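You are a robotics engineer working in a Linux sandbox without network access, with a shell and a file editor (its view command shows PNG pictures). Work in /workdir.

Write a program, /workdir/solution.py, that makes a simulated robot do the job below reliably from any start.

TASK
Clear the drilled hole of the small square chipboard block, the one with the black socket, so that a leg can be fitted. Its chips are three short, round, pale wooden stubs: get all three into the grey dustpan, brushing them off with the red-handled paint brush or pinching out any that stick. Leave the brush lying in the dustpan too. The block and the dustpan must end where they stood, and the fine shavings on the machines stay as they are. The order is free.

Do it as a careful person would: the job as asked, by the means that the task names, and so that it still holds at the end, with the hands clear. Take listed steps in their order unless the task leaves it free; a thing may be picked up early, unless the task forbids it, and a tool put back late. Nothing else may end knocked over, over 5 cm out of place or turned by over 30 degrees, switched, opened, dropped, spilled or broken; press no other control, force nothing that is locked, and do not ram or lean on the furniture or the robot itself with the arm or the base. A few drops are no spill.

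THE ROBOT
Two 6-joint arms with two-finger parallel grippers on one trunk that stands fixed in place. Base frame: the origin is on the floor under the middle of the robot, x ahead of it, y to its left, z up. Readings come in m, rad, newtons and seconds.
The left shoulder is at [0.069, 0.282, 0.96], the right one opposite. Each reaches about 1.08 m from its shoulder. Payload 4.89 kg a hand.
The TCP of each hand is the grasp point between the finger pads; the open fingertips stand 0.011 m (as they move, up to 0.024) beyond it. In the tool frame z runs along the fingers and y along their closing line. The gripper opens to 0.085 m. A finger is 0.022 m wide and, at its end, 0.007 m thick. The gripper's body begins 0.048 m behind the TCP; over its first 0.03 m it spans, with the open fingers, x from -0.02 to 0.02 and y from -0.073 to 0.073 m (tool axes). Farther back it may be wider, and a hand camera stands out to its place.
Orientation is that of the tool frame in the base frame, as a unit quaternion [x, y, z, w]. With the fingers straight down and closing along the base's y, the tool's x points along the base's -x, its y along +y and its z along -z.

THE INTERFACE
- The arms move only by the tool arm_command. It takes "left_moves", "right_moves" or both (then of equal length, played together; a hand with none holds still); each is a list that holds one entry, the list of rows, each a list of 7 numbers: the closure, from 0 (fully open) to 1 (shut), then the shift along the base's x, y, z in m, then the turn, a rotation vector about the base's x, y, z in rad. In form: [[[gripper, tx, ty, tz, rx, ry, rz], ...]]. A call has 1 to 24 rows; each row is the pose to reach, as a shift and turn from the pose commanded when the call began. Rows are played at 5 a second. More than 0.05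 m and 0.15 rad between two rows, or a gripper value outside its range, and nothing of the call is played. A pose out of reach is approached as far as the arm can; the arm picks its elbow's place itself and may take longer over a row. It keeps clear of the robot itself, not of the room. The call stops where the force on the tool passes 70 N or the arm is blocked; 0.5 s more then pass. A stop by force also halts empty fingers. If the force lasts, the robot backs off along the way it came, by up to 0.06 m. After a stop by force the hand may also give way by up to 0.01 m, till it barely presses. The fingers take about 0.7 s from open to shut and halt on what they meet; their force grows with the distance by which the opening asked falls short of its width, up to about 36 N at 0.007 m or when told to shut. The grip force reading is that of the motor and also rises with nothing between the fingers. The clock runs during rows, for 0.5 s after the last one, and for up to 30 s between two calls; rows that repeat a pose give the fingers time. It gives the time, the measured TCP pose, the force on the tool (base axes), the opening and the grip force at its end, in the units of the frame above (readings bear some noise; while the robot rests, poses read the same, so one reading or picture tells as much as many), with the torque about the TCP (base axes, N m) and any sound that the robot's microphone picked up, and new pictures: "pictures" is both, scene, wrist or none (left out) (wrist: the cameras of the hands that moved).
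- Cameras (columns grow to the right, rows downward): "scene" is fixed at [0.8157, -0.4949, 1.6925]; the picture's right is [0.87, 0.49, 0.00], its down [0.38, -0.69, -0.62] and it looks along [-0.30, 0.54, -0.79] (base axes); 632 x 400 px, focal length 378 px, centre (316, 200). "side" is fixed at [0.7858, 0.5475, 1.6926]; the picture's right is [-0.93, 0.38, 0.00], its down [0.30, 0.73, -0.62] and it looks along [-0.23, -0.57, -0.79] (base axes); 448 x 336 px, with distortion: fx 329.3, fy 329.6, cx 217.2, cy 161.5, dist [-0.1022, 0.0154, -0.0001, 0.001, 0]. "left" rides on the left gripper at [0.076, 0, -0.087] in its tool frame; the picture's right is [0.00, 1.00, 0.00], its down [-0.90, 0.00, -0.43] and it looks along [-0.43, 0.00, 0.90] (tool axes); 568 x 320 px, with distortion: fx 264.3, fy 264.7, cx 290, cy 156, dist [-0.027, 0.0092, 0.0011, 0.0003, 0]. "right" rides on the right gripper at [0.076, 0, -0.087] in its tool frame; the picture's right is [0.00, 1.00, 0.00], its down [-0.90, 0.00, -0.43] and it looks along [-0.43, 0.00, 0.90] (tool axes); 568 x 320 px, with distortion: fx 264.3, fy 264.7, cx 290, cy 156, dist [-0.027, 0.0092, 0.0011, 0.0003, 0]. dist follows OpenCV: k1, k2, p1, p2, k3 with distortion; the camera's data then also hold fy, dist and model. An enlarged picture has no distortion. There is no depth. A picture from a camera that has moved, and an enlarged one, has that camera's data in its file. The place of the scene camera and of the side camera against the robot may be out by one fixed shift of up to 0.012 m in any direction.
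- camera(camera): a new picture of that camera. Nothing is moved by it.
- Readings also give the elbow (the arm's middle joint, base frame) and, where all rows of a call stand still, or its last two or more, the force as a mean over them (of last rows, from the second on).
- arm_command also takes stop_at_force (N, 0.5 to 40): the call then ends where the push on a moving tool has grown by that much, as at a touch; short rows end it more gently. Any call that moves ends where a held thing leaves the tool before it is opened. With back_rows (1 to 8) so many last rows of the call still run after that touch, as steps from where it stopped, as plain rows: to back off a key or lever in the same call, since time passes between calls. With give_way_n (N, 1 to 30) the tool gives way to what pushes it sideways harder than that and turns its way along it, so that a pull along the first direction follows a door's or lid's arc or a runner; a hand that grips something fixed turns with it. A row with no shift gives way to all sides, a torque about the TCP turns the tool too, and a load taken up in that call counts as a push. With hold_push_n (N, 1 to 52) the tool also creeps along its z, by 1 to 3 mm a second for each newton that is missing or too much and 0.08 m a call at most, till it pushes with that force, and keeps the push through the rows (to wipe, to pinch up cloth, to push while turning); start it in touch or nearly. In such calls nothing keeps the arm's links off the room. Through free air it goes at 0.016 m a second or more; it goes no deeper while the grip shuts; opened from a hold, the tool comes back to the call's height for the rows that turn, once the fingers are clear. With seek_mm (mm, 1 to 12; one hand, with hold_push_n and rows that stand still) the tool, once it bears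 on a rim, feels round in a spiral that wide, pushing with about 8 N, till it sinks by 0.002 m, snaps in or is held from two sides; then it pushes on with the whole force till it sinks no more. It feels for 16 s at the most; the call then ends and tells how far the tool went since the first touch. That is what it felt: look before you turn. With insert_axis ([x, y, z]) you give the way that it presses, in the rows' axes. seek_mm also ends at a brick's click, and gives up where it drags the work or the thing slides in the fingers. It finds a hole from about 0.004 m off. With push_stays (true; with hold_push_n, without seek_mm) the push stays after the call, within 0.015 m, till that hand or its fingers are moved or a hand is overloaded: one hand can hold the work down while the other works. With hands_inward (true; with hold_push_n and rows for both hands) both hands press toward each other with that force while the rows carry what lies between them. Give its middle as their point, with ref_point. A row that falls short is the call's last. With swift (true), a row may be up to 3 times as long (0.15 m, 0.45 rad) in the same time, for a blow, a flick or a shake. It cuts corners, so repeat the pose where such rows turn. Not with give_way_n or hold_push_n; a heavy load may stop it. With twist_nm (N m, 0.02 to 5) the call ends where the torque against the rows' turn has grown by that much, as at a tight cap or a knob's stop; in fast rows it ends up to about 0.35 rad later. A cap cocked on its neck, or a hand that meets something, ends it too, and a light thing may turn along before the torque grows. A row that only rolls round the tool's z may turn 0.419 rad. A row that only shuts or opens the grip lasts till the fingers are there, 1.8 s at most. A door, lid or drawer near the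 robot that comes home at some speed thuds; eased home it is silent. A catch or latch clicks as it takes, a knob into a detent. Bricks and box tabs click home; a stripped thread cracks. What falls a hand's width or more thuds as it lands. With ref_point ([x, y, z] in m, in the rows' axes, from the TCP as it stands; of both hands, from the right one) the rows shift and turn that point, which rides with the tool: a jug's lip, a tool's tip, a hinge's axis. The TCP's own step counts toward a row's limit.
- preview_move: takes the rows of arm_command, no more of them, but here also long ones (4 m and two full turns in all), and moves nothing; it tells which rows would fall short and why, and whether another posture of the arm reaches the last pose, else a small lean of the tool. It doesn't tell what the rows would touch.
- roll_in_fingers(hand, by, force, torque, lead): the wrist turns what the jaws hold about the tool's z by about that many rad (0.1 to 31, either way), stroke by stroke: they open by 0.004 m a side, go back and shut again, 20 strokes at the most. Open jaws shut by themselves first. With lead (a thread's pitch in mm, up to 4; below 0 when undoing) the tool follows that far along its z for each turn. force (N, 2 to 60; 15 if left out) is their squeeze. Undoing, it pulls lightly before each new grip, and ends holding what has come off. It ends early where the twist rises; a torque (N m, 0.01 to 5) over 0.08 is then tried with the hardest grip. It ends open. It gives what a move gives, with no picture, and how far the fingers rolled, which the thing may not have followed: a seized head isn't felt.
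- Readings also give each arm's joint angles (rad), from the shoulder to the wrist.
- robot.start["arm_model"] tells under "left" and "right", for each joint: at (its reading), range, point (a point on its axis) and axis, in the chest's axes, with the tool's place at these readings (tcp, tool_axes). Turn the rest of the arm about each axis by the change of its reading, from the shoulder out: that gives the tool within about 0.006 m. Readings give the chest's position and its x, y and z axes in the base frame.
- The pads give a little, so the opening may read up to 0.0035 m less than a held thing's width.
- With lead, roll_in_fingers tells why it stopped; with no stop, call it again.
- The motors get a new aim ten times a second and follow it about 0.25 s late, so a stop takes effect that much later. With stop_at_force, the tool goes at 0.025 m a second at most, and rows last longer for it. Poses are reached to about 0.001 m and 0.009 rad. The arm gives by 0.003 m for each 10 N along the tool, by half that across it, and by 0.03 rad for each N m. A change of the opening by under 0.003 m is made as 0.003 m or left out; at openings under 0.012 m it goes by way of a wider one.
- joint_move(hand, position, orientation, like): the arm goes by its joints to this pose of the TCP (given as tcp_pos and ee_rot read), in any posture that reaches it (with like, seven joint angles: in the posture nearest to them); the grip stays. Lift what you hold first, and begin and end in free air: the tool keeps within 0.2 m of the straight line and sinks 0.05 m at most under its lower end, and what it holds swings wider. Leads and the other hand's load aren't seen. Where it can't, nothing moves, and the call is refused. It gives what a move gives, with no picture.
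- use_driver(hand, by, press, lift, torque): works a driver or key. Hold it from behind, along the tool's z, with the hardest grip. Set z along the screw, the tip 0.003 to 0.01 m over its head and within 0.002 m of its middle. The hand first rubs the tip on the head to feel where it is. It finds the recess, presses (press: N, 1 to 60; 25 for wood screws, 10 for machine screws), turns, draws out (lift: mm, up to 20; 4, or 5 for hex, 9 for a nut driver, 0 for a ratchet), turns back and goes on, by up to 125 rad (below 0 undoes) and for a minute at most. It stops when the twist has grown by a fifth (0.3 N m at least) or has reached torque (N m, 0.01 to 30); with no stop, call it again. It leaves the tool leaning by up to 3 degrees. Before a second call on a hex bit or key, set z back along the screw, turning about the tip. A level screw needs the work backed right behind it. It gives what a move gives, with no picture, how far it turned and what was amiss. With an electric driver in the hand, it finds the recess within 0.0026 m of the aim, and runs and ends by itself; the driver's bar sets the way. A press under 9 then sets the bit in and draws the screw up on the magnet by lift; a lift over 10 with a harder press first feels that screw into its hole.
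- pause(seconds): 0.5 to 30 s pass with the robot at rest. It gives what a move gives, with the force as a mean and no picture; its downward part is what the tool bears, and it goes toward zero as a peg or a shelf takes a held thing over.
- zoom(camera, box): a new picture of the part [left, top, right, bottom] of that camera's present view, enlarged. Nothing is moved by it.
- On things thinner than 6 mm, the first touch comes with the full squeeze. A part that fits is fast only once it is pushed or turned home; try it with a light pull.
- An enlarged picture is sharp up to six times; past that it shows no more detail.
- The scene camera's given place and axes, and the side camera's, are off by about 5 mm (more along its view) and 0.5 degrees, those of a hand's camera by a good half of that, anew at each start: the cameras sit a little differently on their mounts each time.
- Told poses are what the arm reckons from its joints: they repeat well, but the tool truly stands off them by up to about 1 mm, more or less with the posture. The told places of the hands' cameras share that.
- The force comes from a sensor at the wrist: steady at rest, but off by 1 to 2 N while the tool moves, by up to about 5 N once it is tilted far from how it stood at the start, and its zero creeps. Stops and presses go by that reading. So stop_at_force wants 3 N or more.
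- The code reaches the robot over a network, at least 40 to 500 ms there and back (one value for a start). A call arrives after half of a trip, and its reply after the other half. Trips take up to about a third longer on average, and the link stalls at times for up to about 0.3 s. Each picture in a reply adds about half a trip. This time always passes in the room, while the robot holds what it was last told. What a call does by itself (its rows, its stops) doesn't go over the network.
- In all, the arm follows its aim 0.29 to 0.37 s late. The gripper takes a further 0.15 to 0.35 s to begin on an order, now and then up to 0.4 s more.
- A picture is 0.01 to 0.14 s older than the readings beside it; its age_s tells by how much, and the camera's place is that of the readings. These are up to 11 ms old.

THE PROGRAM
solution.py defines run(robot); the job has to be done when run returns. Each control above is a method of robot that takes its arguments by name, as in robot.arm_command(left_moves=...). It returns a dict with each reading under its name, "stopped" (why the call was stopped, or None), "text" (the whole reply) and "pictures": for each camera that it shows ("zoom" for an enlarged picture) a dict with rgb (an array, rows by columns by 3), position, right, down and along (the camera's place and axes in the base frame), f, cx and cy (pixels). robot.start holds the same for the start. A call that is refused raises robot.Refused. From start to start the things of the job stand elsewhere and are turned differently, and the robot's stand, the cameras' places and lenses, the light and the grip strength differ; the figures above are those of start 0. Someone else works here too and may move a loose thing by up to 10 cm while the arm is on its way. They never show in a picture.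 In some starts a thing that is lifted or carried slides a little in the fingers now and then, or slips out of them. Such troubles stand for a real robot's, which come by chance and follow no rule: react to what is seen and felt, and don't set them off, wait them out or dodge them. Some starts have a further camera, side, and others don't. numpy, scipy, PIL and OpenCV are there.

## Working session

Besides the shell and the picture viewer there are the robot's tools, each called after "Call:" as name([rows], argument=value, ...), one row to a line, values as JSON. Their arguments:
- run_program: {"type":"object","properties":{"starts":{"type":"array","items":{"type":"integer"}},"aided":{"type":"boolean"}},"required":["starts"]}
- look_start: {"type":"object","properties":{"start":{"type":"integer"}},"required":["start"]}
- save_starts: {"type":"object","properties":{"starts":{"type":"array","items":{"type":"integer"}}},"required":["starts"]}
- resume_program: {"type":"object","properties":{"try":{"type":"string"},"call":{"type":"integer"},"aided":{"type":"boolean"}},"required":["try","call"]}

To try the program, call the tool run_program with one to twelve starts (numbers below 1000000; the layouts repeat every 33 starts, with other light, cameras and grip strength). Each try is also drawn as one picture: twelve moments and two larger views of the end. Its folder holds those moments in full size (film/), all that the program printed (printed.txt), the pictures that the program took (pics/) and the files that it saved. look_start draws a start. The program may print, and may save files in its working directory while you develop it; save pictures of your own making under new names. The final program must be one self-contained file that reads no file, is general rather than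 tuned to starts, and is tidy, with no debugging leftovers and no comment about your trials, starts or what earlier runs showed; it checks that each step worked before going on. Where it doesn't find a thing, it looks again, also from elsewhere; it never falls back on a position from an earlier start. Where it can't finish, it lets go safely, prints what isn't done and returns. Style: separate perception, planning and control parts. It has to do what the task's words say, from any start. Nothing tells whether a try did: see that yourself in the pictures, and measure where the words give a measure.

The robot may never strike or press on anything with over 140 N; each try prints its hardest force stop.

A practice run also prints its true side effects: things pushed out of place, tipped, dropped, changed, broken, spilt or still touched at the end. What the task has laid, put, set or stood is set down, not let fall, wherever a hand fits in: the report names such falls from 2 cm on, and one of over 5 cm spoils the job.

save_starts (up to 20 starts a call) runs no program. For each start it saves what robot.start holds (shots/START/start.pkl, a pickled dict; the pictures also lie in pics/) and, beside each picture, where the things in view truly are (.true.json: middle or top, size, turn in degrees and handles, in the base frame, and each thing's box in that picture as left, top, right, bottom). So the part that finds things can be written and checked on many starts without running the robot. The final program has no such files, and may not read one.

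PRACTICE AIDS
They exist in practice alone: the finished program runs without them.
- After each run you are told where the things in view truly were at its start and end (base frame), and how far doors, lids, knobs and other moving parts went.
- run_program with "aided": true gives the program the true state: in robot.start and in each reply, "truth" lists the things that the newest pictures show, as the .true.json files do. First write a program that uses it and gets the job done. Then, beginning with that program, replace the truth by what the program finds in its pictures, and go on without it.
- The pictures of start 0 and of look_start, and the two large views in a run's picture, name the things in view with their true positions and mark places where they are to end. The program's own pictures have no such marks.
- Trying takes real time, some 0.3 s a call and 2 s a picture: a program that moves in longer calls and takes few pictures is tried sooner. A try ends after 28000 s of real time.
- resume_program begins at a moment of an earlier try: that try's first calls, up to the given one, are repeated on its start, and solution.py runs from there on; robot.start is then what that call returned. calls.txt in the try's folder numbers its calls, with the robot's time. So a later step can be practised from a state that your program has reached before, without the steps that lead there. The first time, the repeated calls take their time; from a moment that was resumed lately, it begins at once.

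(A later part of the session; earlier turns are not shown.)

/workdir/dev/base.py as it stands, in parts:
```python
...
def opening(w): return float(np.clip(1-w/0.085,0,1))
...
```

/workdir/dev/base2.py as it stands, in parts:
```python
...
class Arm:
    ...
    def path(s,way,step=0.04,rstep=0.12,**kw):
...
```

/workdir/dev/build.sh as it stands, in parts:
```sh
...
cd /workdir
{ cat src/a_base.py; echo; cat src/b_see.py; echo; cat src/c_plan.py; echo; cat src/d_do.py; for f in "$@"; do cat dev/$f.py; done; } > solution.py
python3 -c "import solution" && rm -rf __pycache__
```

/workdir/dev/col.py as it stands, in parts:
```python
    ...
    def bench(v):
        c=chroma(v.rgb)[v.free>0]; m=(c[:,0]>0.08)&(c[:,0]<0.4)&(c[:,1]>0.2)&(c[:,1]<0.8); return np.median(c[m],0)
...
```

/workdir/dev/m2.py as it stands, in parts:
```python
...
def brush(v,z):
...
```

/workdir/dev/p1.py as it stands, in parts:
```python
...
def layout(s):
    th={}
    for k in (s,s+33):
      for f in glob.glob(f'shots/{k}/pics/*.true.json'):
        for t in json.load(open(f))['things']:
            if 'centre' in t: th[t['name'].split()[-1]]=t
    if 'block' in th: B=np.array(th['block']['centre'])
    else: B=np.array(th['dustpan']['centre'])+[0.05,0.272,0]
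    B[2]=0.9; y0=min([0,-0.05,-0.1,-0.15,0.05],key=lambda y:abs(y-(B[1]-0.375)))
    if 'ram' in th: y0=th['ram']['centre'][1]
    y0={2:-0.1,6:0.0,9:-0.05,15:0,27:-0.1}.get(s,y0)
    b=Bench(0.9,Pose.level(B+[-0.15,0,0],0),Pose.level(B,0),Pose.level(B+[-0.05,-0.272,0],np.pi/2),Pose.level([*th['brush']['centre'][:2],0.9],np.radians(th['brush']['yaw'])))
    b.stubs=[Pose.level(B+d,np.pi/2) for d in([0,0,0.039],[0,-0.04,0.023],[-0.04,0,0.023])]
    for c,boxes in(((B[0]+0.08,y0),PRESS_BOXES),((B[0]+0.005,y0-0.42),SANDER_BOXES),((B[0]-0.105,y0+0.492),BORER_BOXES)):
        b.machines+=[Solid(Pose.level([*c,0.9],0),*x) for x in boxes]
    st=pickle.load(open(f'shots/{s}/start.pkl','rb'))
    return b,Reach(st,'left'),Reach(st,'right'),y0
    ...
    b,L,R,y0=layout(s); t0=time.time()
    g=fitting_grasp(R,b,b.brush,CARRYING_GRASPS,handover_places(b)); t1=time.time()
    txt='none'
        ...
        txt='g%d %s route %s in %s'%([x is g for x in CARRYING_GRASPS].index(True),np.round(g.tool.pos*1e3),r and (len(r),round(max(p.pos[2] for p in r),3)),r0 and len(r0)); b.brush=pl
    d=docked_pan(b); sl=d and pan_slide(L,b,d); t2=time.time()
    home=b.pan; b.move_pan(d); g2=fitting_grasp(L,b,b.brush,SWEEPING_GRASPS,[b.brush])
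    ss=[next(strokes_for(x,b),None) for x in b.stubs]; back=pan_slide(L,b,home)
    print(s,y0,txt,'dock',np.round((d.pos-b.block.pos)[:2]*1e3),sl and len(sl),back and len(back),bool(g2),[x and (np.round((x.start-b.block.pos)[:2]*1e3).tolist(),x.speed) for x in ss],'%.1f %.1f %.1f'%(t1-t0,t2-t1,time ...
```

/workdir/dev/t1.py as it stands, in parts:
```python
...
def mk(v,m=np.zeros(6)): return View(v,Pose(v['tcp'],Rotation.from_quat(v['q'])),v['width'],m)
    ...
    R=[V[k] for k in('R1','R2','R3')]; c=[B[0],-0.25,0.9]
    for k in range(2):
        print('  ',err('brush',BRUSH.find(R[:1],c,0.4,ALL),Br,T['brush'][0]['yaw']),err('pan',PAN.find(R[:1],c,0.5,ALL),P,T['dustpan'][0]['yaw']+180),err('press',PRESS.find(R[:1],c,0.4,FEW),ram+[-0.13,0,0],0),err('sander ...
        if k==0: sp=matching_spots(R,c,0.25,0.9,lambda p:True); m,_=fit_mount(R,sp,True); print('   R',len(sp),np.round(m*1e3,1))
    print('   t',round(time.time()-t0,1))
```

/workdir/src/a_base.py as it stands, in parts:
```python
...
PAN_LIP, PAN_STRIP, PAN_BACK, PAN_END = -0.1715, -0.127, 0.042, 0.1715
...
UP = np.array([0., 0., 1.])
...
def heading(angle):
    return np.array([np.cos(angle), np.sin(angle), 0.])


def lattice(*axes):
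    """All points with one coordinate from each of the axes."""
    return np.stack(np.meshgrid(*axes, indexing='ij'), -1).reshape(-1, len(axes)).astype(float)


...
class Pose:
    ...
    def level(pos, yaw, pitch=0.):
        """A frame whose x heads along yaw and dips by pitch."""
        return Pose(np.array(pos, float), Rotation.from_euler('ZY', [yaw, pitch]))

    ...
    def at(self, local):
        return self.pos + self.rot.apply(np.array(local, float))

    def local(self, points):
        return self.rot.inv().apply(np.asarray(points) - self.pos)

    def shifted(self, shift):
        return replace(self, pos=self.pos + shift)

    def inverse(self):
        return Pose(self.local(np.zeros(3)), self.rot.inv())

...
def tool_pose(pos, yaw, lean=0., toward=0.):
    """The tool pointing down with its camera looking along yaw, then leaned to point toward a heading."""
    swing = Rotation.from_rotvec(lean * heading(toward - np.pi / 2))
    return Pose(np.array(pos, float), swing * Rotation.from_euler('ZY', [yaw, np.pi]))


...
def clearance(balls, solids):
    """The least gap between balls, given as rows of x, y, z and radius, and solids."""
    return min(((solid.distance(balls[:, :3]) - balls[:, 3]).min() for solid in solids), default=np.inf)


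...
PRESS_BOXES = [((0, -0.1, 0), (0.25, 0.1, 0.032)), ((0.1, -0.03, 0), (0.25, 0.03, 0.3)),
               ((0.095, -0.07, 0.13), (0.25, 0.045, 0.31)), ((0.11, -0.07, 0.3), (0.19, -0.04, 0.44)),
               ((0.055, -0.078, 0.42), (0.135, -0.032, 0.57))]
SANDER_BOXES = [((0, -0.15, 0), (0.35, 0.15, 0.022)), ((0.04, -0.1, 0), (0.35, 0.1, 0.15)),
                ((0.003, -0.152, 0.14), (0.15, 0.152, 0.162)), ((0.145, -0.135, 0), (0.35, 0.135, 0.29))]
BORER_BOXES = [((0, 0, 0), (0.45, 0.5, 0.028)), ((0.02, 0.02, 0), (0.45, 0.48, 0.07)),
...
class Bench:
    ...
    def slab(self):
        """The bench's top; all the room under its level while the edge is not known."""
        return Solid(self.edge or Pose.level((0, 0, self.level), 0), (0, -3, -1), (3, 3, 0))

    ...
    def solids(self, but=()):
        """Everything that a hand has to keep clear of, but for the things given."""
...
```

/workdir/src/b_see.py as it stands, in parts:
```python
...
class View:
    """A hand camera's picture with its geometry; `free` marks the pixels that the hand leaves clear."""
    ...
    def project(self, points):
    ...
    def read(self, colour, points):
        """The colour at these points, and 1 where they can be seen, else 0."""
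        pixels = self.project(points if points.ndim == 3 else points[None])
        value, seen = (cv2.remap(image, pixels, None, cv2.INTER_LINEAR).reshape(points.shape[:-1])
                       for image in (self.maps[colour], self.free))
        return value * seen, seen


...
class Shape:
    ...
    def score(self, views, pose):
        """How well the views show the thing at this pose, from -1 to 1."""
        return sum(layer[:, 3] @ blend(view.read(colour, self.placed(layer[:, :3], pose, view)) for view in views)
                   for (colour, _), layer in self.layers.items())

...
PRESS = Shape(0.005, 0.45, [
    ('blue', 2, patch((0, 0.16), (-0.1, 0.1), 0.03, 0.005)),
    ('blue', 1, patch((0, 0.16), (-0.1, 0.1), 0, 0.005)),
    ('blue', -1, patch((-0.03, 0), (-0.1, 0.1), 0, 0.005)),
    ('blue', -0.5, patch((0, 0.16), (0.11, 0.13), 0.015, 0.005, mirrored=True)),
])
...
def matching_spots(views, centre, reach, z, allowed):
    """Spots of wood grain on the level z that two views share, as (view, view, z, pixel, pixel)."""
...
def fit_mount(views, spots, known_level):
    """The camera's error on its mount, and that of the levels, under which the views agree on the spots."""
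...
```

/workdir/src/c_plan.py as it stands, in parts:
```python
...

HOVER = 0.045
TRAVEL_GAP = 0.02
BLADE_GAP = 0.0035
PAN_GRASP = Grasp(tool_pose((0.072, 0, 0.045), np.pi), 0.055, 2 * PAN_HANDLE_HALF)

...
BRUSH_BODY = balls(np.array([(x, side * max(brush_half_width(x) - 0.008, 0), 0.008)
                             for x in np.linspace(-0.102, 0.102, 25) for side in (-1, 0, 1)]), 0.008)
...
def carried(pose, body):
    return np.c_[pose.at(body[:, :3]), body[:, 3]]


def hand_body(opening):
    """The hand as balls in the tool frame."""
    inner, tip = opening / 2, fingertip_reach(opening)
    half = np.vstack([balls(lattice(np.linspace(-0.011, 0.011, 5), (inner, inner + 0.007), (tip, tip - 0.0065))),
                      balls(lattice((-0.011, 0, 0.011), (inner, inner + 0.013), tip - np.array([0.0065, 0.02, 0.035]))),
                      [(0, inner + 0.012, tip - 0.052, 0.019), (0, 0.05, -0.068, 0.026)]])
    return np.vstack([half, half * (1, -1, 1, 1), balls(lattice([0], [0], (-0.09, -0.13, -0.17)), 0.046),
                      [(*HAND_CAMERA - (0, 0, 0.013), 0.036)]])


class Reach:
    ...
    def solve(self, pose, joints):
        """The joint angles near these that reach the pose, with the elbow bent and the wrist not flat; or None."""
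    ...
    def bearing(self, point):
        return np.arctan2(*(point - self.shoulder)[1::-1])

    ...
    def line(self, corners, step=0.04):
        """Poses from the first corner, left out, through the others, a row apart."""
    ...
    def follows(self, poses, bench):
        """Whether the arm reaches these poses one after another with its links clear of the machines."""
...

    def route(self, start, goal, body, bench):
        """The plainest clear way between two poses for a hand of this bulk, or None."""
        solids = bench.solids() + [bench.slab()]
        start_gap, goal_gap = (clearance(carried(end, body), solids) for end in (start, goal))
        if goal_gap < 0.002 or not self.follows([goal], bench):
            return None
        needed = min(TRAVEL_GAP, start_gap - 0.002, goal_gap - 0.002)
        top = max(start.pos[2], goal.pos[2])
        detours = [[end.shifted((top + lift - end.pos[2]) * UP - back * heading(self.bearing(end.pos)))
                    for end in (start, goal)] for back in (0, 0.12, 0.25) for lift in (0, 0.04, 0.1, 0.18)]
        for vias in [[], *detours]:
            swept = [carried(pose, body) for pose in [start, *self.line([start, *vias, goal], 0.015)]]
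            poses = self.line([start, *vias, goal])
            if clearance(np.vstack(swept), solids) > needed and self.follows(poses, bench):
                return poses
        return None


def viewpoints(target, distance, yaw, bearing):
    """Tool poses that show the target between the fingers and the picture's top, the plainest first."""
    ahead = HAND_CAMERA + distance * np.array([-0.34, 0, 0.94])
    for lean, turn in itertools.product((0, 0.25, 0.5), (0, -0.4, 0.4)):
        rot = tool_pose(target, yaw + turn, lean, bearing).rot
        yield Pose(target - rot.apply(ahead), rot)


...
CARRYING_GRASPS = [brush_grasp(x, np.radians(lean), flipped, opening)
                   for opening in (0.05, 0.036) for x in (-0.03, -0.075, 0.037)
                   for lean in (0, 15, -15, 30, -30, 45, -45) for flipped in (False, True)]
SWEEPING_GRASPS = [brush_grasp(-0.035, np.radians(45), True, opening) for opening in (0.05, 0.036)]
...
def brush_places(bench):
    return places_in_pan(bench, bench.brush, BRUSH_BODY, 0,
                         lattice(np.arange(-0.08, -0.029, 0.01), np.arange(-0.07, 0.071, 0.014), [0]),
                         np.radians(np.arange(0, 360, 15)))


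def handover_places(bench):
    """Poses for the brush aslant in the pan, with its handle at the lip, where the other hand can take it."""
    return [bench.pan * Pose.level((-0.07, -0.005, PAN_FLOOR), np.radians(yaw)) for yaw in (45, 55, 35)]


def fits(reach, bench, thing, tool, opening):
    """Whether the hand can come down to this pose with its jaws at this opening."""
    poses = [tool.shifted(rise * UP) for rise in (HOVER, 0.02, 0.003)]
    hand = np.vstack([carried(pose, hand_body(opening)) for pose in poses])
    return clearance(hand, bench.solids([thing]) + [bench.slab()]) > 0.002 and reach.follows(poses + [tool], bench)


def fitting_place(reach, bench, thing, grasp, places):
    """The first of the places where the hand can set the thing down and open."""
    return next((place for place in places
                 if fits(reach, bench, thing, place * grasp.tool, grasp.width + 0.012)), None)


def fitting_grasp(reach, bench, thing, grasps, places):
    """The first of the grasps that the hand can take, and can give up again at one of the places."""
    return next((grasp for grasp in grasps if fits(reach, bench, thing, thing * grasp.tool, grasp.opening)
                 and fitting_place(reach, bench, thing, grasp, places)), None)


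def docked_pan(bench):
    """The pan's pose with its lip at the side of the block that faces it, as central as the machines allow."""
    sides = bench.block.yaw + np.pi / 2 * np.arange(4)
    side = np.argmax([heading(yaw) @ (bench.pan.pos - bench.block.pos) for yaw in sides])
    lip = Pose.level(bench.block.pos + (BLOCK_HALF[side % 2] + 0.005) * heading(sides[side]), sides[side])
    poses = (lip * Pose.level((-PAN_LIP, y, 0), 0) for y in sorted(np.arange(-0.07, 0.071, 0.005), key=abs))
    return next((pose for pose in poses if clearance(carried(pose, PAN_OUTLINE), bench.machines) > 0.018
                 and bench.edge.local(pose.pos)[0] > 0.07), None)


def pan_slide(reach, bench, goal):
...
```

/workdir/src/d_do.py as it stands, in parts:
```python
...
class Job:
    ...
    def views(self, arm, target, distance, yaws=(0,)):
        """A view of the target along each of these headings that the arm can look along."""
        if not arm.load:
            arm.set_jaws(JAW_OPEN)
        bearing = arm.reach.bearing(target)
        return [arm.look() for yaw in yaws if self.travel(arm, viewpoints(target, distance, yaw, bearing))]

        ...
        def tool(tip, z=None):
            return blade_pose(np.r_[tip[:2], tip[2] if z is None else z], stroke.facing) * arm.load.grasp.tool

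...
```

```bash
cd /workdir && cat > dev/y0.py <<'E'
import sys; sys.path.insert(0,'dev')
from p1 import *
out={}
for s in range(33):
    b,L,R,y0=layout(s); st=pickle.load(open(f'shots/{s}/start.pkl','rb'))
    v=View(st['pictures']['scene'],tool_pose([0.2,3,1],0),0.085,np.zeros(6)); v.free[:]=1
    sc={y:PRESS.score([v],Pose.level([b.block.pos[0]+0.08,y,0.9],0)) for y in(0.05,0,-0.05,-0.1,-0.15)}
    out[s]=max(sc,key=sc.get); print(s,out[s],round(sc[out[s]],2),end=' | ')
json.dump(out,open('dev/y0.json','w'))
E
python3 dev/y0.py; python3 - <<'E'
p='/workdir/dev/p1.py'; s=open(p).read()
s=s.replace("    y0={2:-0.1,6:0.0,9:-0.05,15:0,27:-0.1}.get(s,y0)\n","    y0=json.load(open('dev/y0.json'))[str(s)]\n")
open(p,'w').write(s)
E
```

```text
0 -0.1 0.8 | 1 0 0.72 | 2 -0.1 0.81 | 3 0 0.77 | 4 -0.1 0.82 | 5 -0.15 -0.33 | 6 0 0.85 | 7 -0.05 0.53 | 8 -0.05 0.6 | 9 -0.05 0.7 | 10 -0.1 0.29 | 11 -0.05 0.77 | 12 -0.1 0.63 | 13 -0.05 0.79 | 14 -0.05 0.85 | 15 0 0.88 | 16 -0.05 0.86 | 17 -0.05 0.75 | 18 -0.1 0.6 | 19 0 0.78 | 20 -0.05 0.89 | 21 -0.05 0.6 | 22 0 0.87 | 23 -0.05 0.88 | 24 -0.1 0.62 | 25 0 0.54 | 26 -0.05 0.31 | 27 -0.1 0.76 | 28 0 0.9 | 29 -0.05 0.8 | 30 -0.05 0.72 | 31 0 0.82 | 32 0 0.83 | 
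```

```bash
cd /workdir && python3 - <<'E'
import json
y=json.load(open('dev/y0.json')); y['5']=-0.05; json.dump(y,open('dev/y0.json','w'))
p='src/c_plan.py'; s=open(p).read()
a=s.index("def fits(reach"); b=s.index("def docked_pan")
s=s[:a]+'''def fits(reach, bench, thing, tool, opening):
    """Whether the hand can come down to this pose with its jaws at this opening."""
    poses = [tool.shifted(rise * UP) for rise in (HOVER, 0.02, 0.003)]
    hand = np.vstack([carried(pose, hand_body(opening)) for pose in poses])
    return clearance(hand, bench.solids([thing]) + [bench.slab()]) > 0.002 and reach.follows(poses + [tool], bench)


def fitting_places(reach, bench, thing, grasp, places):
    """Those of the places where the hand can set the thing down and open."""
    return (place for place in places if fits(reach, bench, thing, place * grasp.tool, grasp.width + 0.014))


def plan_transfer(reach, bench, thing, body, grasps, places):
    """A grasp and a place for a thing: of the first few that can be done, the shortest carry; or None."""
    def transfers():
        for grasp in grasps:
            if fits(reach, bench, thing, thing * grasp.tool, grasp.opening):
                bulk = np.vstack([hand_body(grasp.width), carried(grasp.tool.inverse(), body)])
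                for place in itertools.islice(fitting_places(reach, bench, thing, grasp, places), 3):
                    ends = ((end * grasp.tool).shifted(HOVER * UP) for end in (thing, place))
                    if (route := reach.route(*ends, bulk, bench, [thing])) is not None:
                        yield len(route), grasp, place
                        break

    options = [(rows + 8 * rank, *rest) for rank, (rows, *rest) in enumerate(itertools.islice(transfers(), 3))]
    return min(options, key=lambda option: option[0])[1:] if options else None


'''+s[b:]
s=s.replace('''    def route(self, start, goal, body, bench):''','''    def route(self, start, goal, body, bench, but=()):''').replace("        solids = bench.solids() + [bench.slab()]\n        start_gap","        solids = bench.solids(but) + [bench.slab()]\n        start_gap")
s=s.replace("for opening in (0.05, 0.036) for x in (-0.03, -0.075, 0.037)","for opening in (0.05, 0.036) for x in (-0.03, -0.075, 0.037, 0.075)")
s=s.replace('''    poses = (lip * Pose.level((-PAN_LIP, y, 0), 0) for y in sorted(np.arange(-0.07, 0.071, 0.005), key=abs))
''','''    middle = np.mean([lip.local(thing.pos)[1] for thing in [bench.block, *bench.stubs]])
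    poses = (lip * Pose.level((-PAN_LIP, y, 0), 0)
             for y in sorted(np.arange(-0.07, 0.071, 0.005), key=lambda y: abs(y - 3 * middle)))
''')
s=s.replace("as central as the machines allow","before the stubs if the machines allow")
open(p,'w').write(s)
p='dev/p1.py'; s=open(p).read()
a=s.index("    g=fitting_grasp(R"); b=s.index("    d=docked_pan(b)")
s=s[:a]+'''    txt=''
    for k in range(2):
        for places in (handover_places(b),brush_places(b)):
            t=plan_transfer(R,b,b.brush,BRUSH_BODY,CARRYING_GRASPS,places)
            if t: break
        if not t: txt+='none'; break
        g,pl=t; b0=b.brush
        body=np.vstack([hand_body(g.width),carried(g.tool.inverse(),BRUSH_BODY)])
        r=R.route((b0*g.tool).shifted(HOVER*UP),(pl*g.tool).shifted(HOVER*UP),body,b,[b0])
        r0=R.route(tool_pose([b.block.pos[0]-0.06,-0.27,1.22],0),(b0*g.tool).shifted(HOVER*UP),hand_body(g.opening),b)
        txt+='g%d %s yaw %.0f route %s in %s; '%([x is g for x in CARRYING_GRASPS].index(True),np.round(g.tool.pos*1e3),np.degrees(pl.yaw),r and (len(r),float(round(max(p.pos[2] for p in r),3))),r0 and len(r0)); b.brush=pl
        if len(places)==3: break
    t1=time.time()
'''+s[b:]
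s=s.replace("g2=fitting_grasp(L,b,b.brush,SWEEPING_GRASPS,[b.brush])","g2=fits(L,b,b.brush,b.brush*SWEEPING_GRASPS[0].tool,0.05)").replace("[x and (np.round((x.start-b.block.pos)[:2]*1e3).tolist(),x.speed) for x in ss]","[x and int((x.start-b.block.pos)[0]*1e3) for x in ss]")
open(p,'w').write(s)
E
python3 dev/p1.py
```

```text
0 -0.1 g0 [-30.   0.  26.] yaw 135 route (20, 0.976) in 7;  dock [ -30. -237.] 66 66 True [0, 21, -50] 0.4 0.3 0.4
1 0 g4 [-25.   0.  28.] yaw 135 route (7, 0.978) in 26;  dock [ -60. -237.] 66 66 True [0, 21, -50] 0.4 0.3 0.4
2 -0.1 g32 [41.  0. 25.] yaw 135 route (8, 0.975) in 25;  dock [ -60. -237.] 65 65 True [0, 21, -50] 0.6 0.3 0.5
3 0 g2 [-35.  -0.  28.] yaw 135 route (26, 1.018) in 7;  dock [ -55. -237.] 65 65 True [0, 21, -50] 0.5 0.3 0.5
4 -0.1 g51 [83.  0. 25.] yaw -135 route (11, 1.015) in 7; g1 [-30.  -0.  26.] yaw 135 route (16, 1.016) in 8;  dock [ -60. -237.] 66 66 True [0, 21, -50] 1.3 0.3 0.4
5 -0.05 g46 [79.  0. 25.] yaw -135 route (9, 1.015) in 31; g1 [-30.  -0.  26.] yaw 135 route (16, 1.016) in 10;  dock [ -60. -237.] 65 65 True [0, 21, -50] 1.2 0.3 0.4
6 0 g44 [71. -0. 25.] yaw 135 route (7, 0.975) in 27;  dock [ -60. -237.] 65 65 True [0, 21, -50] 0.6 0.3 0.4
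7 -0.05 g0 [-30.   0.  26.] yaw 135 route (20, 1.016) in 14;  dock [ -60. -237.] 65 65 True [0, 21, -50] 0.5 0.3 0.5
8 -0.05 g1 [-30.  -0.  26.] yaw 135 route (5, 0.976) in 7;  dock [ -60. -237.] 65 65 True [0, 21, -50] 0.4 0.3 0.5
9 -0.05 g1 [-30.  -0.  26.] yaw 135 route (7, 0.976) in 11;  dock [ -30. -237.] 66 66 True [0, 21, -50] 0.4 0.3 0.5
10 -0.1 g0 [-30.   0.  26.] yaw 135 route (20, 0.976) in 7;  dock [ -30. -237.] 66 66 True [0, 21, -50] 0.4 0.3 0.4
11 -0.05 g1 [-30.  -0.  26.] yaw 135 route (12, 0.976) in 7;  dock [ -30. -237.] 66 66 True [0, 21, -50] 0.5 0.3 0.5
12 -0.1 g3 [-35.  -0.  28.] yaw 135 route (11, 0.978) in 8;  dock [ -60. -237.] 65 65 True [0, 21, -50] 0.7 0.3 0.5
13 -0.05 g41 [48.  0. 24.] yaw -135 route (17, 0.974) in None; g1 [-30.  -0.  26.] yaw 135 route (16, 1.016) in 10;  dock [ -60. -237.] 65 65 True [0, 21, -50] 2.1 0.3 0.5
14 -0.05 g31 [33. -0. 25.] yaw 135 route (16, 0.975) in 22;  dock [ -60. -237.] 65 65 True [0, 21, -50] 0.5 0.3 0.5
15 0 g0 [-30.   0.  26.] yaw 135 route (17, 0.976) in 14;  dock [ -60. -237.] 65 65 True [0, 21, -50] 0.5 0.3 0.5
16 -0.05 g0 [-30.   0.  26.] yaw 135 route (21, 0.976) in 7;  dock [ -60. -237.] 66 66 True [0, 21, -50] 0.4 0.3 0.5
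17 -0.05 g24 [-88.  -0.  26.] yaw 45 route (15, 0.976) in 17; g0 [-30.   0.  26.] yaw 135 route (16, 1.016) in 9;  dock [ -30. -237.] 66 66 True [0, 21, -50] 1.3 0.3 0.4
18 -0.1 g24 [-88.  -0.  26.] yaw 135 route (29, 1.076) in 18;  dock [ -60. -237.] 66 66 True [0, 21, -50] 0.6 0.3 0.4
19 0 g0 [-30.   0.  26.] yaw 135 route (6, 0.976) in 33;  dock [ -60. -237.] 65 65 True [0, 21, -50] 0.4 0.3 0.4
20 -0.05 g0 [-30.   0.  26.] yaw 135 route (28, 1.076) in 8;  dock [ -60. -237.] 65 65 True [0, 21, -50] 0.6 0.3 0.4
21 -0.05 g0 [-30.   0.  26.] yaw 135 route (26, 1.016) in 8;  dock [ -60. -237.] 65 65 True [0, 21, -50] 0.4 0.3 0.4
22 0 g14 [-75.   0.  25.] yaw 135 route (26, 1.015) in 13;  dock [ -60. -237.] 65 65 True [0, 21, -50] 3.1 0.3 0.5
23 -0.05 g1 [-30.  -0.  26.] yaw 135 route (9, 0.976) in 8;  dock [ -60. -237.] 65 65 True [0, 21, -50] 0.9 0.3 0.5
24 -0.1 g0 [-30.   0.  26.] yaw 135 route (23, 0.976) in 7;  dock [ -30. -237.] 66 66 True [0, 21, -50] 0.4 0.3 0.4
25 0 g0 [-30.   0.  26.] yaw 135 route (24, 1.016) in 14;  dock [ -60. -237.] 65 65 True [0, 21, -50] 0.5 0.3 0.4
26 -0.05 g0 [-30.   0.  26.] yaw 135 route (5, 0.976) in 24;  dock [ -60. -237.] 65 65 True [0, 21, -50] 0.4 0.3 0.5
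27 -0.1 g42 [75.  0. 23.] yaw -135 route (6, 0.973) in 26; g1 [-30.  -0.  26.] yaw 135 route (16, 1.016) in 8;  dock [ -60. -237.] 65 65 True [0, 21, -50] 1.2 0.3 0.5
28 0 g0 [-30.   0.  26.] yaw 135 route (21, 0.976) in 7;  dock [ -60. -237.] 65 65 True [0, 21, -50] 0.4 0.3 0.5
29 -0.05 g4 [-25.   0.  28.] yaw 135 route (7, 0.978) in 26;  dock [ -60. -237.] 65 65 True [0, 21, -50] 0.4 0.3 0.5
30 -0.05 g0 [-30.   0.  26.] yaw 135 route (22, 1.016) in 12;  dock [ -60. -237.] 65 65 True [0, 21, -50] 0.5 0.3 0.5
31 0 none dock [ -50. -237.] 65 65 False [0, 21, -50] 1.1 0.3 0.5
32 0 g0 [-30.   0.  26.] yaw 135 route (24, 1.016) in 8;  dock [ -60. -237.] 65 65 True [0, 21, -50] 0.5 0.3 0.5
```

```bash
cd /workdir && cat > /tmp/t.py <<'E'
import sys; sys.path.insert(0,'dev')
from p1 import *
b,L,R,y0=layout(31); print(b.block.pos,b.brush.pos,R.shoulder,R.points[0],R.rest,R.limits)
for i,g in enumerate(CARRYING_GRASPS[:56]):
    t=b.brush*g.tool; q=R.solve(t,R.rest); q2=R.solve(t.shifted(HOVER*UP),R.rest)
    print(i,np.round(g.tool.pos*1e3),round(clearance(carried(t,hand_body(g.opening)),b.machines),3),None if q is None else q.round(2),q2 is not None,fits(R,b,b.brush,t,g.opening),len(list(fitting_places(R,b,b.brush,g,handover_places(b)))))
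E
python3 /tmp/t.py
```

```text
[0.77  0.396 0.9  ] [ 0.935 -0.21   0.9  ] [-0.01416072 -0.30359717  0.9601    ] [ 0.059916   -0.42001199  0.9601    ] [ 0.56671 -0.03491  1.41354  1.37619  1.57027  0.56741] [[-2.96706  2.96706]
 [-1.65806  1.95477]
 [ 0.03491  2.86234]
 [-1.15192  4.76475]
 [-2.96706  2.96706]
 [-3.05433  3.05433]]
0 [-30.   0.  26.] 0.004 None False False 3
1 [-30.  -0.  26.] 0.004 None False False 3
2 [-35.  -0.  28.] 0.008 None False False 3
3 [-35.  -0.  28.] 0.008 None False False 3
4 [-25.   0.  28.] 0.001 None False False 3
5 [-25.   0.  28.] 0.001 [ 0.08  1.03  0.64  1.94  1.55 -0.07] True False 3
6 [-39.  -0.  28.] 0.011 None False False 2
7 [-39.  -0.  28.] 0.011 None False False 2
8 [-21.   0.  28.] -0.002 None False False 3
9 [-21.   0.  28.] -0.002 [ 0.08  0.9   1.02  2.45  1.53 -0.07] True False 2
10 [-43.  -0.  26.] 0.014 None False False 0
11 [-43.  -0.  26.] 0.014 None False False 1
12 [-17.   0.  26.] -0.004 None False False 3
13 [-17.   0.  26.] -0.004 [ 0.07  0.88  1.23  2.9   1.51 -0.06] True False 0
14 [-75.   0.  25.] 0.011 None False False 3
15 [-75.  -0.  25.] 0.011 None False False 3
16 [-80.  -0.  27.] 0.015 None False False 3
17 [-80.  -0.  27.] 0.015 None False False 3
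18 [-70.   0.  27.] 0.008 None False False 3
19 [-70.   0.  27.] 0.008 None False False 3
20 [-84.  -0.  28.] 0.018 None False False 2
21 [-84.  -0.  28.] 0.018 None False False 2
22 [-66.   0.  28.] 0.005 None False False 3
23 [-66.   0.  28.] 0.005 [ 0.08  1.03  0.77  2.33  1.53 -0.07] True False 3
24 [-88.  -0.  26.] 0.021 None False False 0
25 [-88.  -0.  26.] 0.021 None False False 1
26 [-62.   0.  26.] 0.002 None False False 3
27 [-62.   0.  26.] 0.002 [ 0.08  0.99  1.03  2.8   1.51 -0.06] True False 3
28 [37.  0. 23.] -0.002 None False False 3
29 [37. -0. 23.] -0.002 [ 0.08  1.01  0.61  1.62  1.57 -0.07] True False 3
30 [33. -0. 25.] -0.003 None False False 3
31 [33. -0. 25.] -0.003 None False False 3
32 [41.  0. 25.] 0.0 None False False 3
33 [41.  0. 25.] 0.0 [ 0.08  0.83  1.04  2.13  1.55 -0.08] True False 3
34 [29. -0. 26.] 0.0 None False False 3
35 [29. -0. 26.] 0.0 None False False 3
36 [45.  0. 26.] -0.007 None False False 3
37 [45.  0. 26.] -0.007 [ 0.07  0.75  1.31  2.59  1.53 -0.08] True False 0
38 [26. -0. 24.] 0.003 None False False 2
39 [26. -0. 24.] 0.003 None False False 2
40 [48.  0. 24.] -0.013 None False False 0
41 [48.  0. 24.] -0.013 [ 0.06  0.75  1.49  3.03  1.5  -0.07] True False 0
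42 [75.  0. 23.] 0.0 None False False 0
43 [75. -0. 23.] 0.0 [ 0.08  0.88  0.86  1.74  1.57 -0.08] True False 0
44 [71. -0. 25.] 0.003 None False False 3
45 [71. -0. 25.] 0.003 None False False 3
46 [79.  0. 25.] -0.006 None False False 0
47 [79.  0. 25.] -0.006 [ 0.07  0.74  1.21  2.2   1.55 -0.08] True False 0
48 [67. -0. 25.] -0.003 None False False 3
49 [67. -0. 25.] -0.003 None False False 3
50 [83.  0. 25.] -0.011 None False False 0
51 [83.  0. 25.] -0.011 [ 0.07  0.67  1.46  2.65  1.52 -0.08] True False 0
52 [64. -0. 24.] -0.003 None False False 3
53 [64. -0. 24.] -0.003 None False False 3
54 [86.  0. 24.] -0.003 None False False 0
55 [86.  0. 24.] -0.003 [ 0.06  0.69  1.62  3.09  1.5  -0.07] True False 0
```

```bash
cd /workdir && cat > /tmp/t.py <<'E'
import sys; sys.path.insert(0,'dev')
from t1 import *
d=pickle.load(open('runs/019_start31/views.pkl','rb')); V={v['tag']:mk(v) for v in d['views']}
R=[V[k] for k in('R1','R2','R3')]; c=np.array([0.77,-0.25,0.9])
fit_mount(R,matching_spots(R,c,0.25,0.9,lambda p:True),True)
ims=[]
for v in R+[V['L4']]:
    im=cv2.resize(v.rgb[:,:,::-1],None,fx=1.7,fy=1.7,interpolation=cv2.INTER_CUBIC); im=np.clip(im*1.3,0,255).astype(np.uint8)
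    for fr,boxes in((Pose.level([0.775,-0.42,0.9],0),SANDER_BOXES),(Pose.level([0.85,0,0.9],0),PRESS_BOXES)):
        for lo,hi in boxes:
            P=lattice(*zip(lo,hi))
            for i,j in itertools.combinations(range(8),2):
                if (P[i]!=P[j]).sum()==1:
                    px=((v.project(fr.at(np.linspace(P[i],P[j],12)))+0.5)*1.7).astype(np.int32); cv2.polylines(im,[px],False,(0,255,0),1)
    ims.append(im)
cv2.imwrite('pics/a.png',np.vstack([np.hstack(ims[:2]),np.hstack(ims[2:])]))
E
python3 /tmp/t.py
```

```text
(no output)
```

View /workdir/pics/a.png

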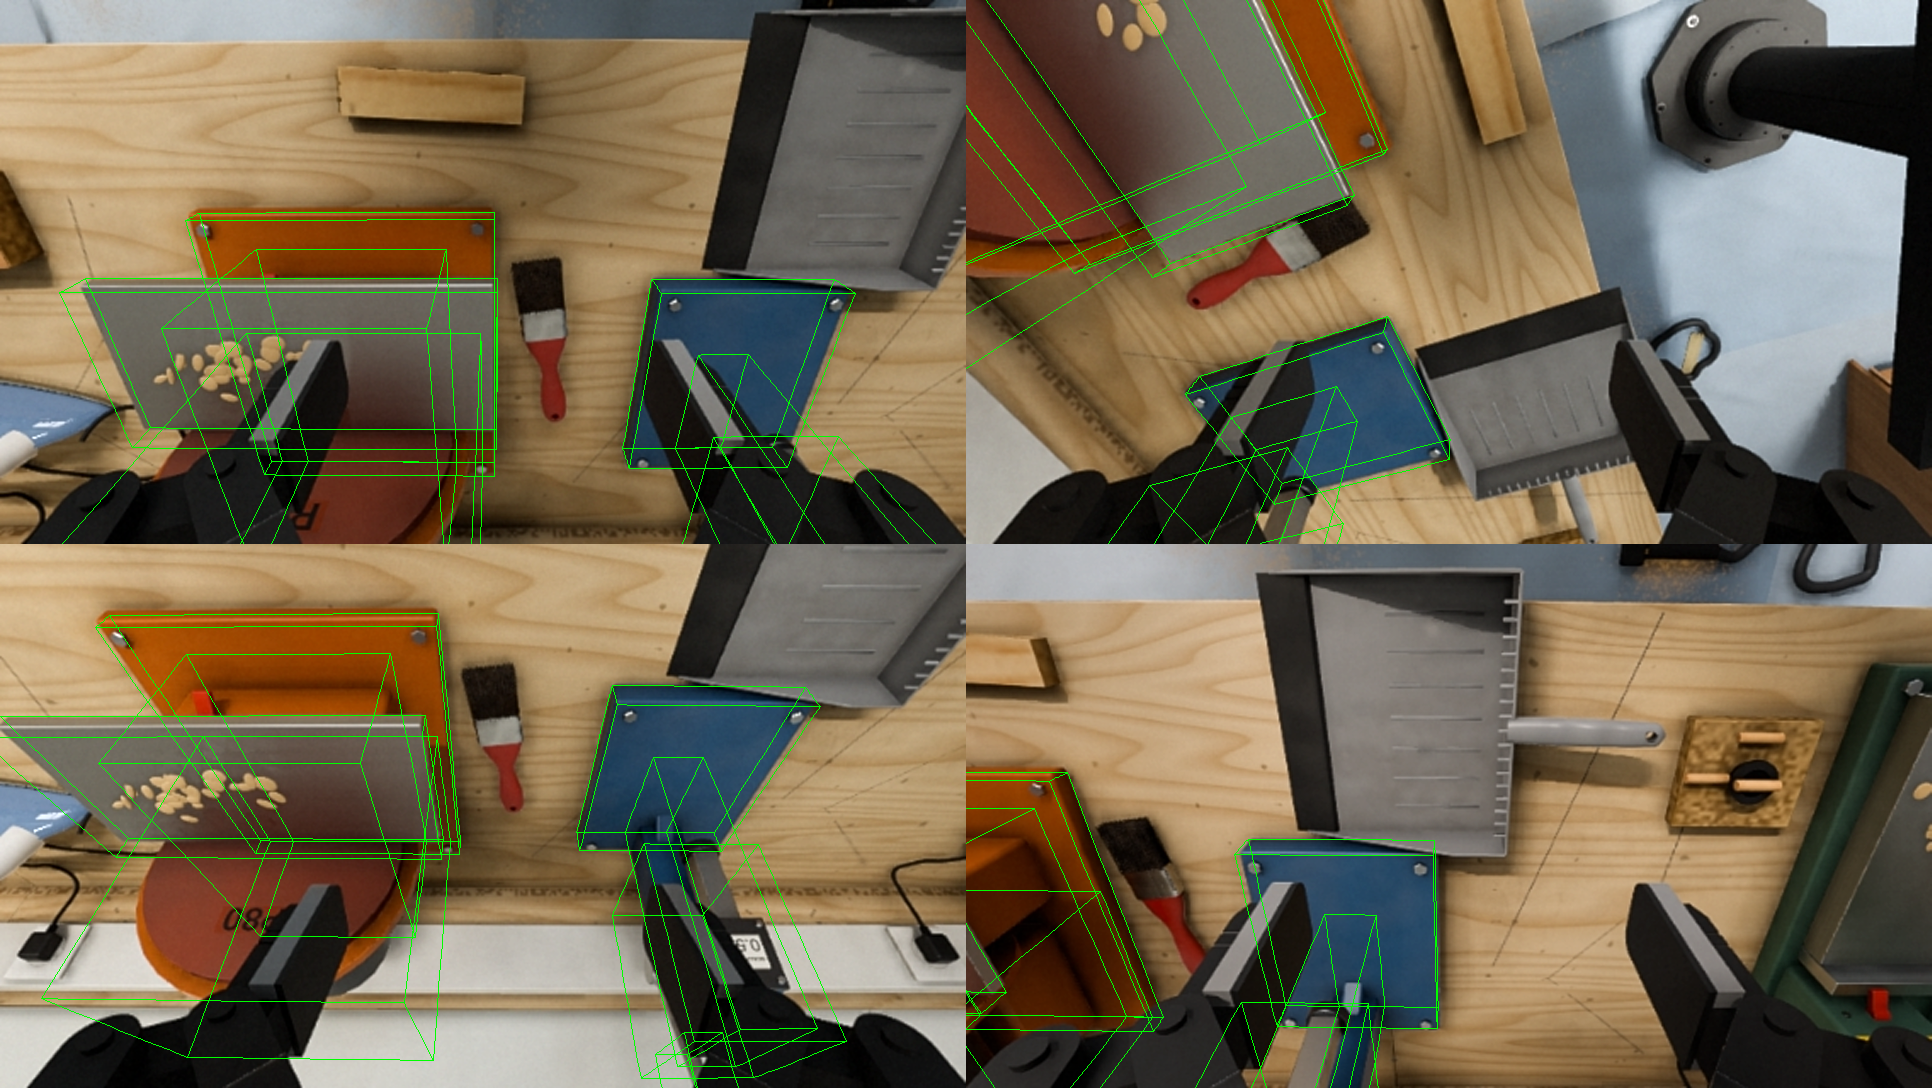

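```bash
cd /workdir && python3 - <<'E'
p='src/a_base.py'; s=open(p).read()
s=s.replace("""SANDER_BOXES = [((0, -0.15, 0), (0.35, 0.15, 0.022)), ((0.04, -0.1, 0), (0.35, 0.1, 0.15)),
                ((0.003, -0.152, 0.14), (0.15, 0.152, 0.162)), ((0.145, -0.135, 0), (0.35, 0.135, 0.29))]""",
"""SANDER_BOXES = [((0, -0.15, 0), (0.35, 0.15, 0.022)), ((0.04, -0.115, 0), (0.35, 0.115, 0.15)),
                ((0.003, -0.15, 0.135), (0.145, 0.15, 0.157)), ((0.145, -0.135, 0.1), (0.35, 0.135, 0.29))]""")
open(p,'w').write(s)
p='src/c_plan.py'; s=open(p).read()
s=s.replace("(0, 0.05, -0.068, 0.026)","(0, 0.04 + 0.11 * opening, -0.068, 0.024)").replace("(-0.09, -0.13, -0.17)), 0.046)","(-0.09, -0.12, -0.15, -0.18)), 0.044)")
s=s.replace("HOVER = 0.045","HOVER = 0.03")
a=s.index("    def route(self"); b=s.index("def viewpoints")
s=s[:a]+'''    def route(self, start, goal, body, bench, but=()):
        """A short way with room to spare between two poses for a hand of this bulk, or None."""
        solids = bench.solids(but) + [bench.slab()]

        def room(corners):
            swept = [carried(pose, body) for pose in [corners[0], *self.line(corners, 0.015)]]
            return min(clearance(np.vstack(swept), solids), TRAVEL_GAP)

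        def way_up(end, top):
            steps = [length * heading(self.bearing(end.pos) + turn) for length, turn in SIDE_STEPS]
            ways = [[end, end.shifted(step), end.shifted(step + (top - end.pos[2]) * UP)] for step in steps]
            return max(ways, key=lambda way: room(way) - 0.02 * np.linalg.norm(way[1].pos - end.pos))

        def ways():
            yield [start, goal]
            for lift in (0, 0.03, 0.06, 0.12, 0.2):
                out, back = (way_up(end, max(start.pos[2], goal.pos[2]) + lift) for end in (start, goal))
                yield out + back[::-1]
            drawn_in = [end.shifted(-0.2 * heading(self.bearing(end.pos))) for end in (out[-1], back[-1])]
            yield out + drawn_in + back[::-1]

        if room([goal]) < 0.002 or not self.follows([goal], bench):
            return None
        ample = min(room([start]), room([goal])) - 0.002
        best, best_room = None, min(0.003, ample)
        for corners in ways():
            poses, gap = self.line(corners), room(corners)
            if gap > best_room and self.follows(poses, bench):
                best, best_room = poses, gap
                if gap > ample:
                    break
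        return best


'''+s[b:]
s=s.replace("BLADE_GAP = 0.0035\n","SIDE_STEPS = [(0, 0), (0.04, np.pi / 2), (0.04, -np.pi / 2), (0.06, np.pi), (0.15, np.pi)]\nBLADE_GAP = 0.0035\n")
s=s.replace("for rise in (HOVER, 0.02, 0.003)]","for rise in (HOVER, 0.015, 0.003)]")
open(p,'w').write(s)
E
python3 dev/p1.py
```

```text
0 -0.1 g0 [-30.   0.  26.] yaw 135 route (20, 0.961) in 7;  dock [ -30. -237.] 66 66 True [0, 21, -50] 0.4 0.3 0.5
1 0 g0 [-30.   0.  26.] yaw 135 route (6, 0.961) in 34;  dock [ -60. -237.] 66 66 True [0, 21, -50] 0.5 0.4 0.5
2 -0.1 g32 [41.  0. 25.] yaw 135 route (10, 0.99) in 25;  dock [ -60. -237.] 65 65 True [0, 21, -50] 0.9 0.3 0.5
3 0 g0 [-30.   0.  26.] yaw 135 route (25, 0.991) in 12;  dock [ -55. -237.] 65 65 True [0, 21, -50] 0.7 0.3 0.5
4 -0.1 g27 [-62.   0.  26.] yaw 135 route (8, 0.961) in 15;  dock [ -60. -237.] 66 66 True [0, 21, -50] 0.7 0.4 0.5
5 -0.05 g42 [75.  0. 23.] yaw -135 route (8, 0.988) in None; g1 [-30.  -0.  26.] yaw 135 route (18, 1.021) in 10;  dock [ -60. -237.] 65 65 True [0, 21, -50] 2.4 0.3 0.5
6 0 g44 [71. -0. 25.] yaw 135 route (8, 0.96) in 27;  dock [ -60. -237.] 65 65 True [0, 21, -50] 0.8 0.3 0.5
7 -0.05 g0 [-30.   0.  26.] yaw 135 route (19, 0.991) in 8;  dock [ -60. -237.] 65 65 True [0, 21, -50] 1.0 0.4 0.5
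8 -0.05 g1 [-30.  -0.  26.] yaw 135 route (5, 0.961) in 7;  dock [ -60. -237.] 65 65 True [0, 21, -50] 0.4 0.3 0.4
9 -0.05 g1 [-30.  -0.  26.] yaw 135 route (7, 0.961) in 11;  dock [ -30. -237.] 66 66 True [0, 21, -50] 0.4 0.3 0.5
10 -0.1 g0 [-30.   0.  26.] yaw 135 route (22, 0.991) in 7;  dock [ -30. -237.] 66 66 True [0, 21, -50] 0.7 0.3 0.5
11 -0.05 g1 [-30.  -0.  26.] yaw 135 route (14, 0.991) in 8;  dock [ -30. -237.] 66 66 True [0, 21, -50] 0.8 0.3 0.5
12 -0.1 g3 [-35.  -0.  28.] yaw 135 route (12, 0.963) in 8;  dock [ -60. -237.] 65 65 True [0, 21, -50] 1.5 0.3 0.5
13 -0.05 g36 [45.  0. 26.] yaw 135 route (11, 0.991) in 34;  dock [ -60. -237.] 65 65 True [0, 21, -50] 1.1 0.3 0.5
14 -0.05 g31 [33. -0. 25.] yaw 135 route (18, 0.99) in 22;  dock [ -60. -237.] 65 65 True [0, 21, -50] 0.8 0.3 0.5
15 0 g0 [-30.   0.  26.] yaw 135 route (19, 0.991) in 8;  dock [ -60. -237.] 65 65 True [0, 21, -50] 1.5 0.3 0.5
16 -0.05 g0 [-30.   0.  26.] yaw 135 route (23, 0.991) in 7;  dock [ -60. -237.] 66 66 True [0, 21, -50] 0.7 0.3 0.5
17 -0.05 g38 [26. -0. 24.] yaw 135 route (28, 1.019) in 15;  dock [ -30. -237.] 66 66 True [0, 21, -50] 1.2 0.3 0.5
18 -0.1 g4 [-25.   0.  28.] yaw 135 route (21, 0.963) in 8;  dock [ -60. -237.] 66 66 True [0, 21, -50] 0.7 0.3 0.5
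19 0 g0 [-30.   0.  26.] yaw 135 route (8, 0.991) in None;  dock [ -60. -237.] 65 65 True [0, 21, -50] 0.9 0.3 0.5
20 -0.05 g2 [-35.  -0.  28.] yaw 135 route (41, 1.163) in 8;  dock [ -60. -237.] 65 65 True [0, 21, -50] 1.8 0.3 0.5
21 -0.05 g0 [-30.   0.  26.] yaw 135 route (27, 1.021) in 8;  dock [ -60. -237.] 65 65 True [0, 21, -50] 0.8 0.3 0.5
22 0 g0 [-30.   0.  26.] yaw 135 route (28, 1.021) in None;  dock [ -60. -237.] 65 65 True [0, 21, -50] 1.1 0.3 0.5
23 -0.05 g1 [-30.  -0.  26.] yaw 135 route (11, 0.991) in 8;  dock [ -60. -237.] 65 65 True [0, 21, -50] 1.3 0.3 0.5
24 -0.1 g0 [-30.   0.  26.] yaw 135 route (25, 0.991) in 7;  dock [ -30. -237.] 66 66 True [0, 21, -50] 0.7 0.3 0.5
25 0 g0 [-30.   0.  26.] yaw 135 route (25, 1.021) in 8;  dock [ -60. -237.] 65 65 True [0, 21, -50] 1.1 0.3 0.5
26 -0.05 g0 [-30.   0.  26.] yaw 135 route (5, 0.961) in 24;  dock [ -60. -237.] 65 65 True [0, 21, -50] 0.4 0.3 0.5
27 -0.1 g13 [-17.   0.  26.] yaw -135 route (11, 0.991) in 15; g1 [-30.  -0.  26.] yaw 135 route (18, 1.021) in 9;  dock [ -60. -237.] 65 65 True [0, 21, -50] 2.0 0.3 0.4
28 0 g0 [-30.   0.  26.] yaw 135 route (21, 0.961) in 8;  dock [ -60. -237.] 65 65 True [0, 21, -50] 0.5 0.3 0.5
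29 -0.05 g4 [-25.   0.  28.] yaw 135 route (9, 0.993) in 26;  dock [ -60. -237.] 65 65 True [0, 21, -50] 0.7 0.3 0.5
30 -0.05 g0 [-30.   0.  26.] yaw 135 route (21, 0.991) in 7;  dock [ -60. -237.] 65 65 True [0, 21, -50] 0.7 0.3 0.5
31 0 g5 [-25.   0.  28.] yaw 135 route (11, 0.993) in None;  dock [ -50. -237.] 65 65 True [0, 21, -50] 1.2 0.3 0.5
32 0 g0 [-30.   0.  26.] yaw 135 route (23, 0.991) in 8;  dock [ -60. -237.] 65 65 True [0, 21, -50] 0.7 0.3 0.5
```

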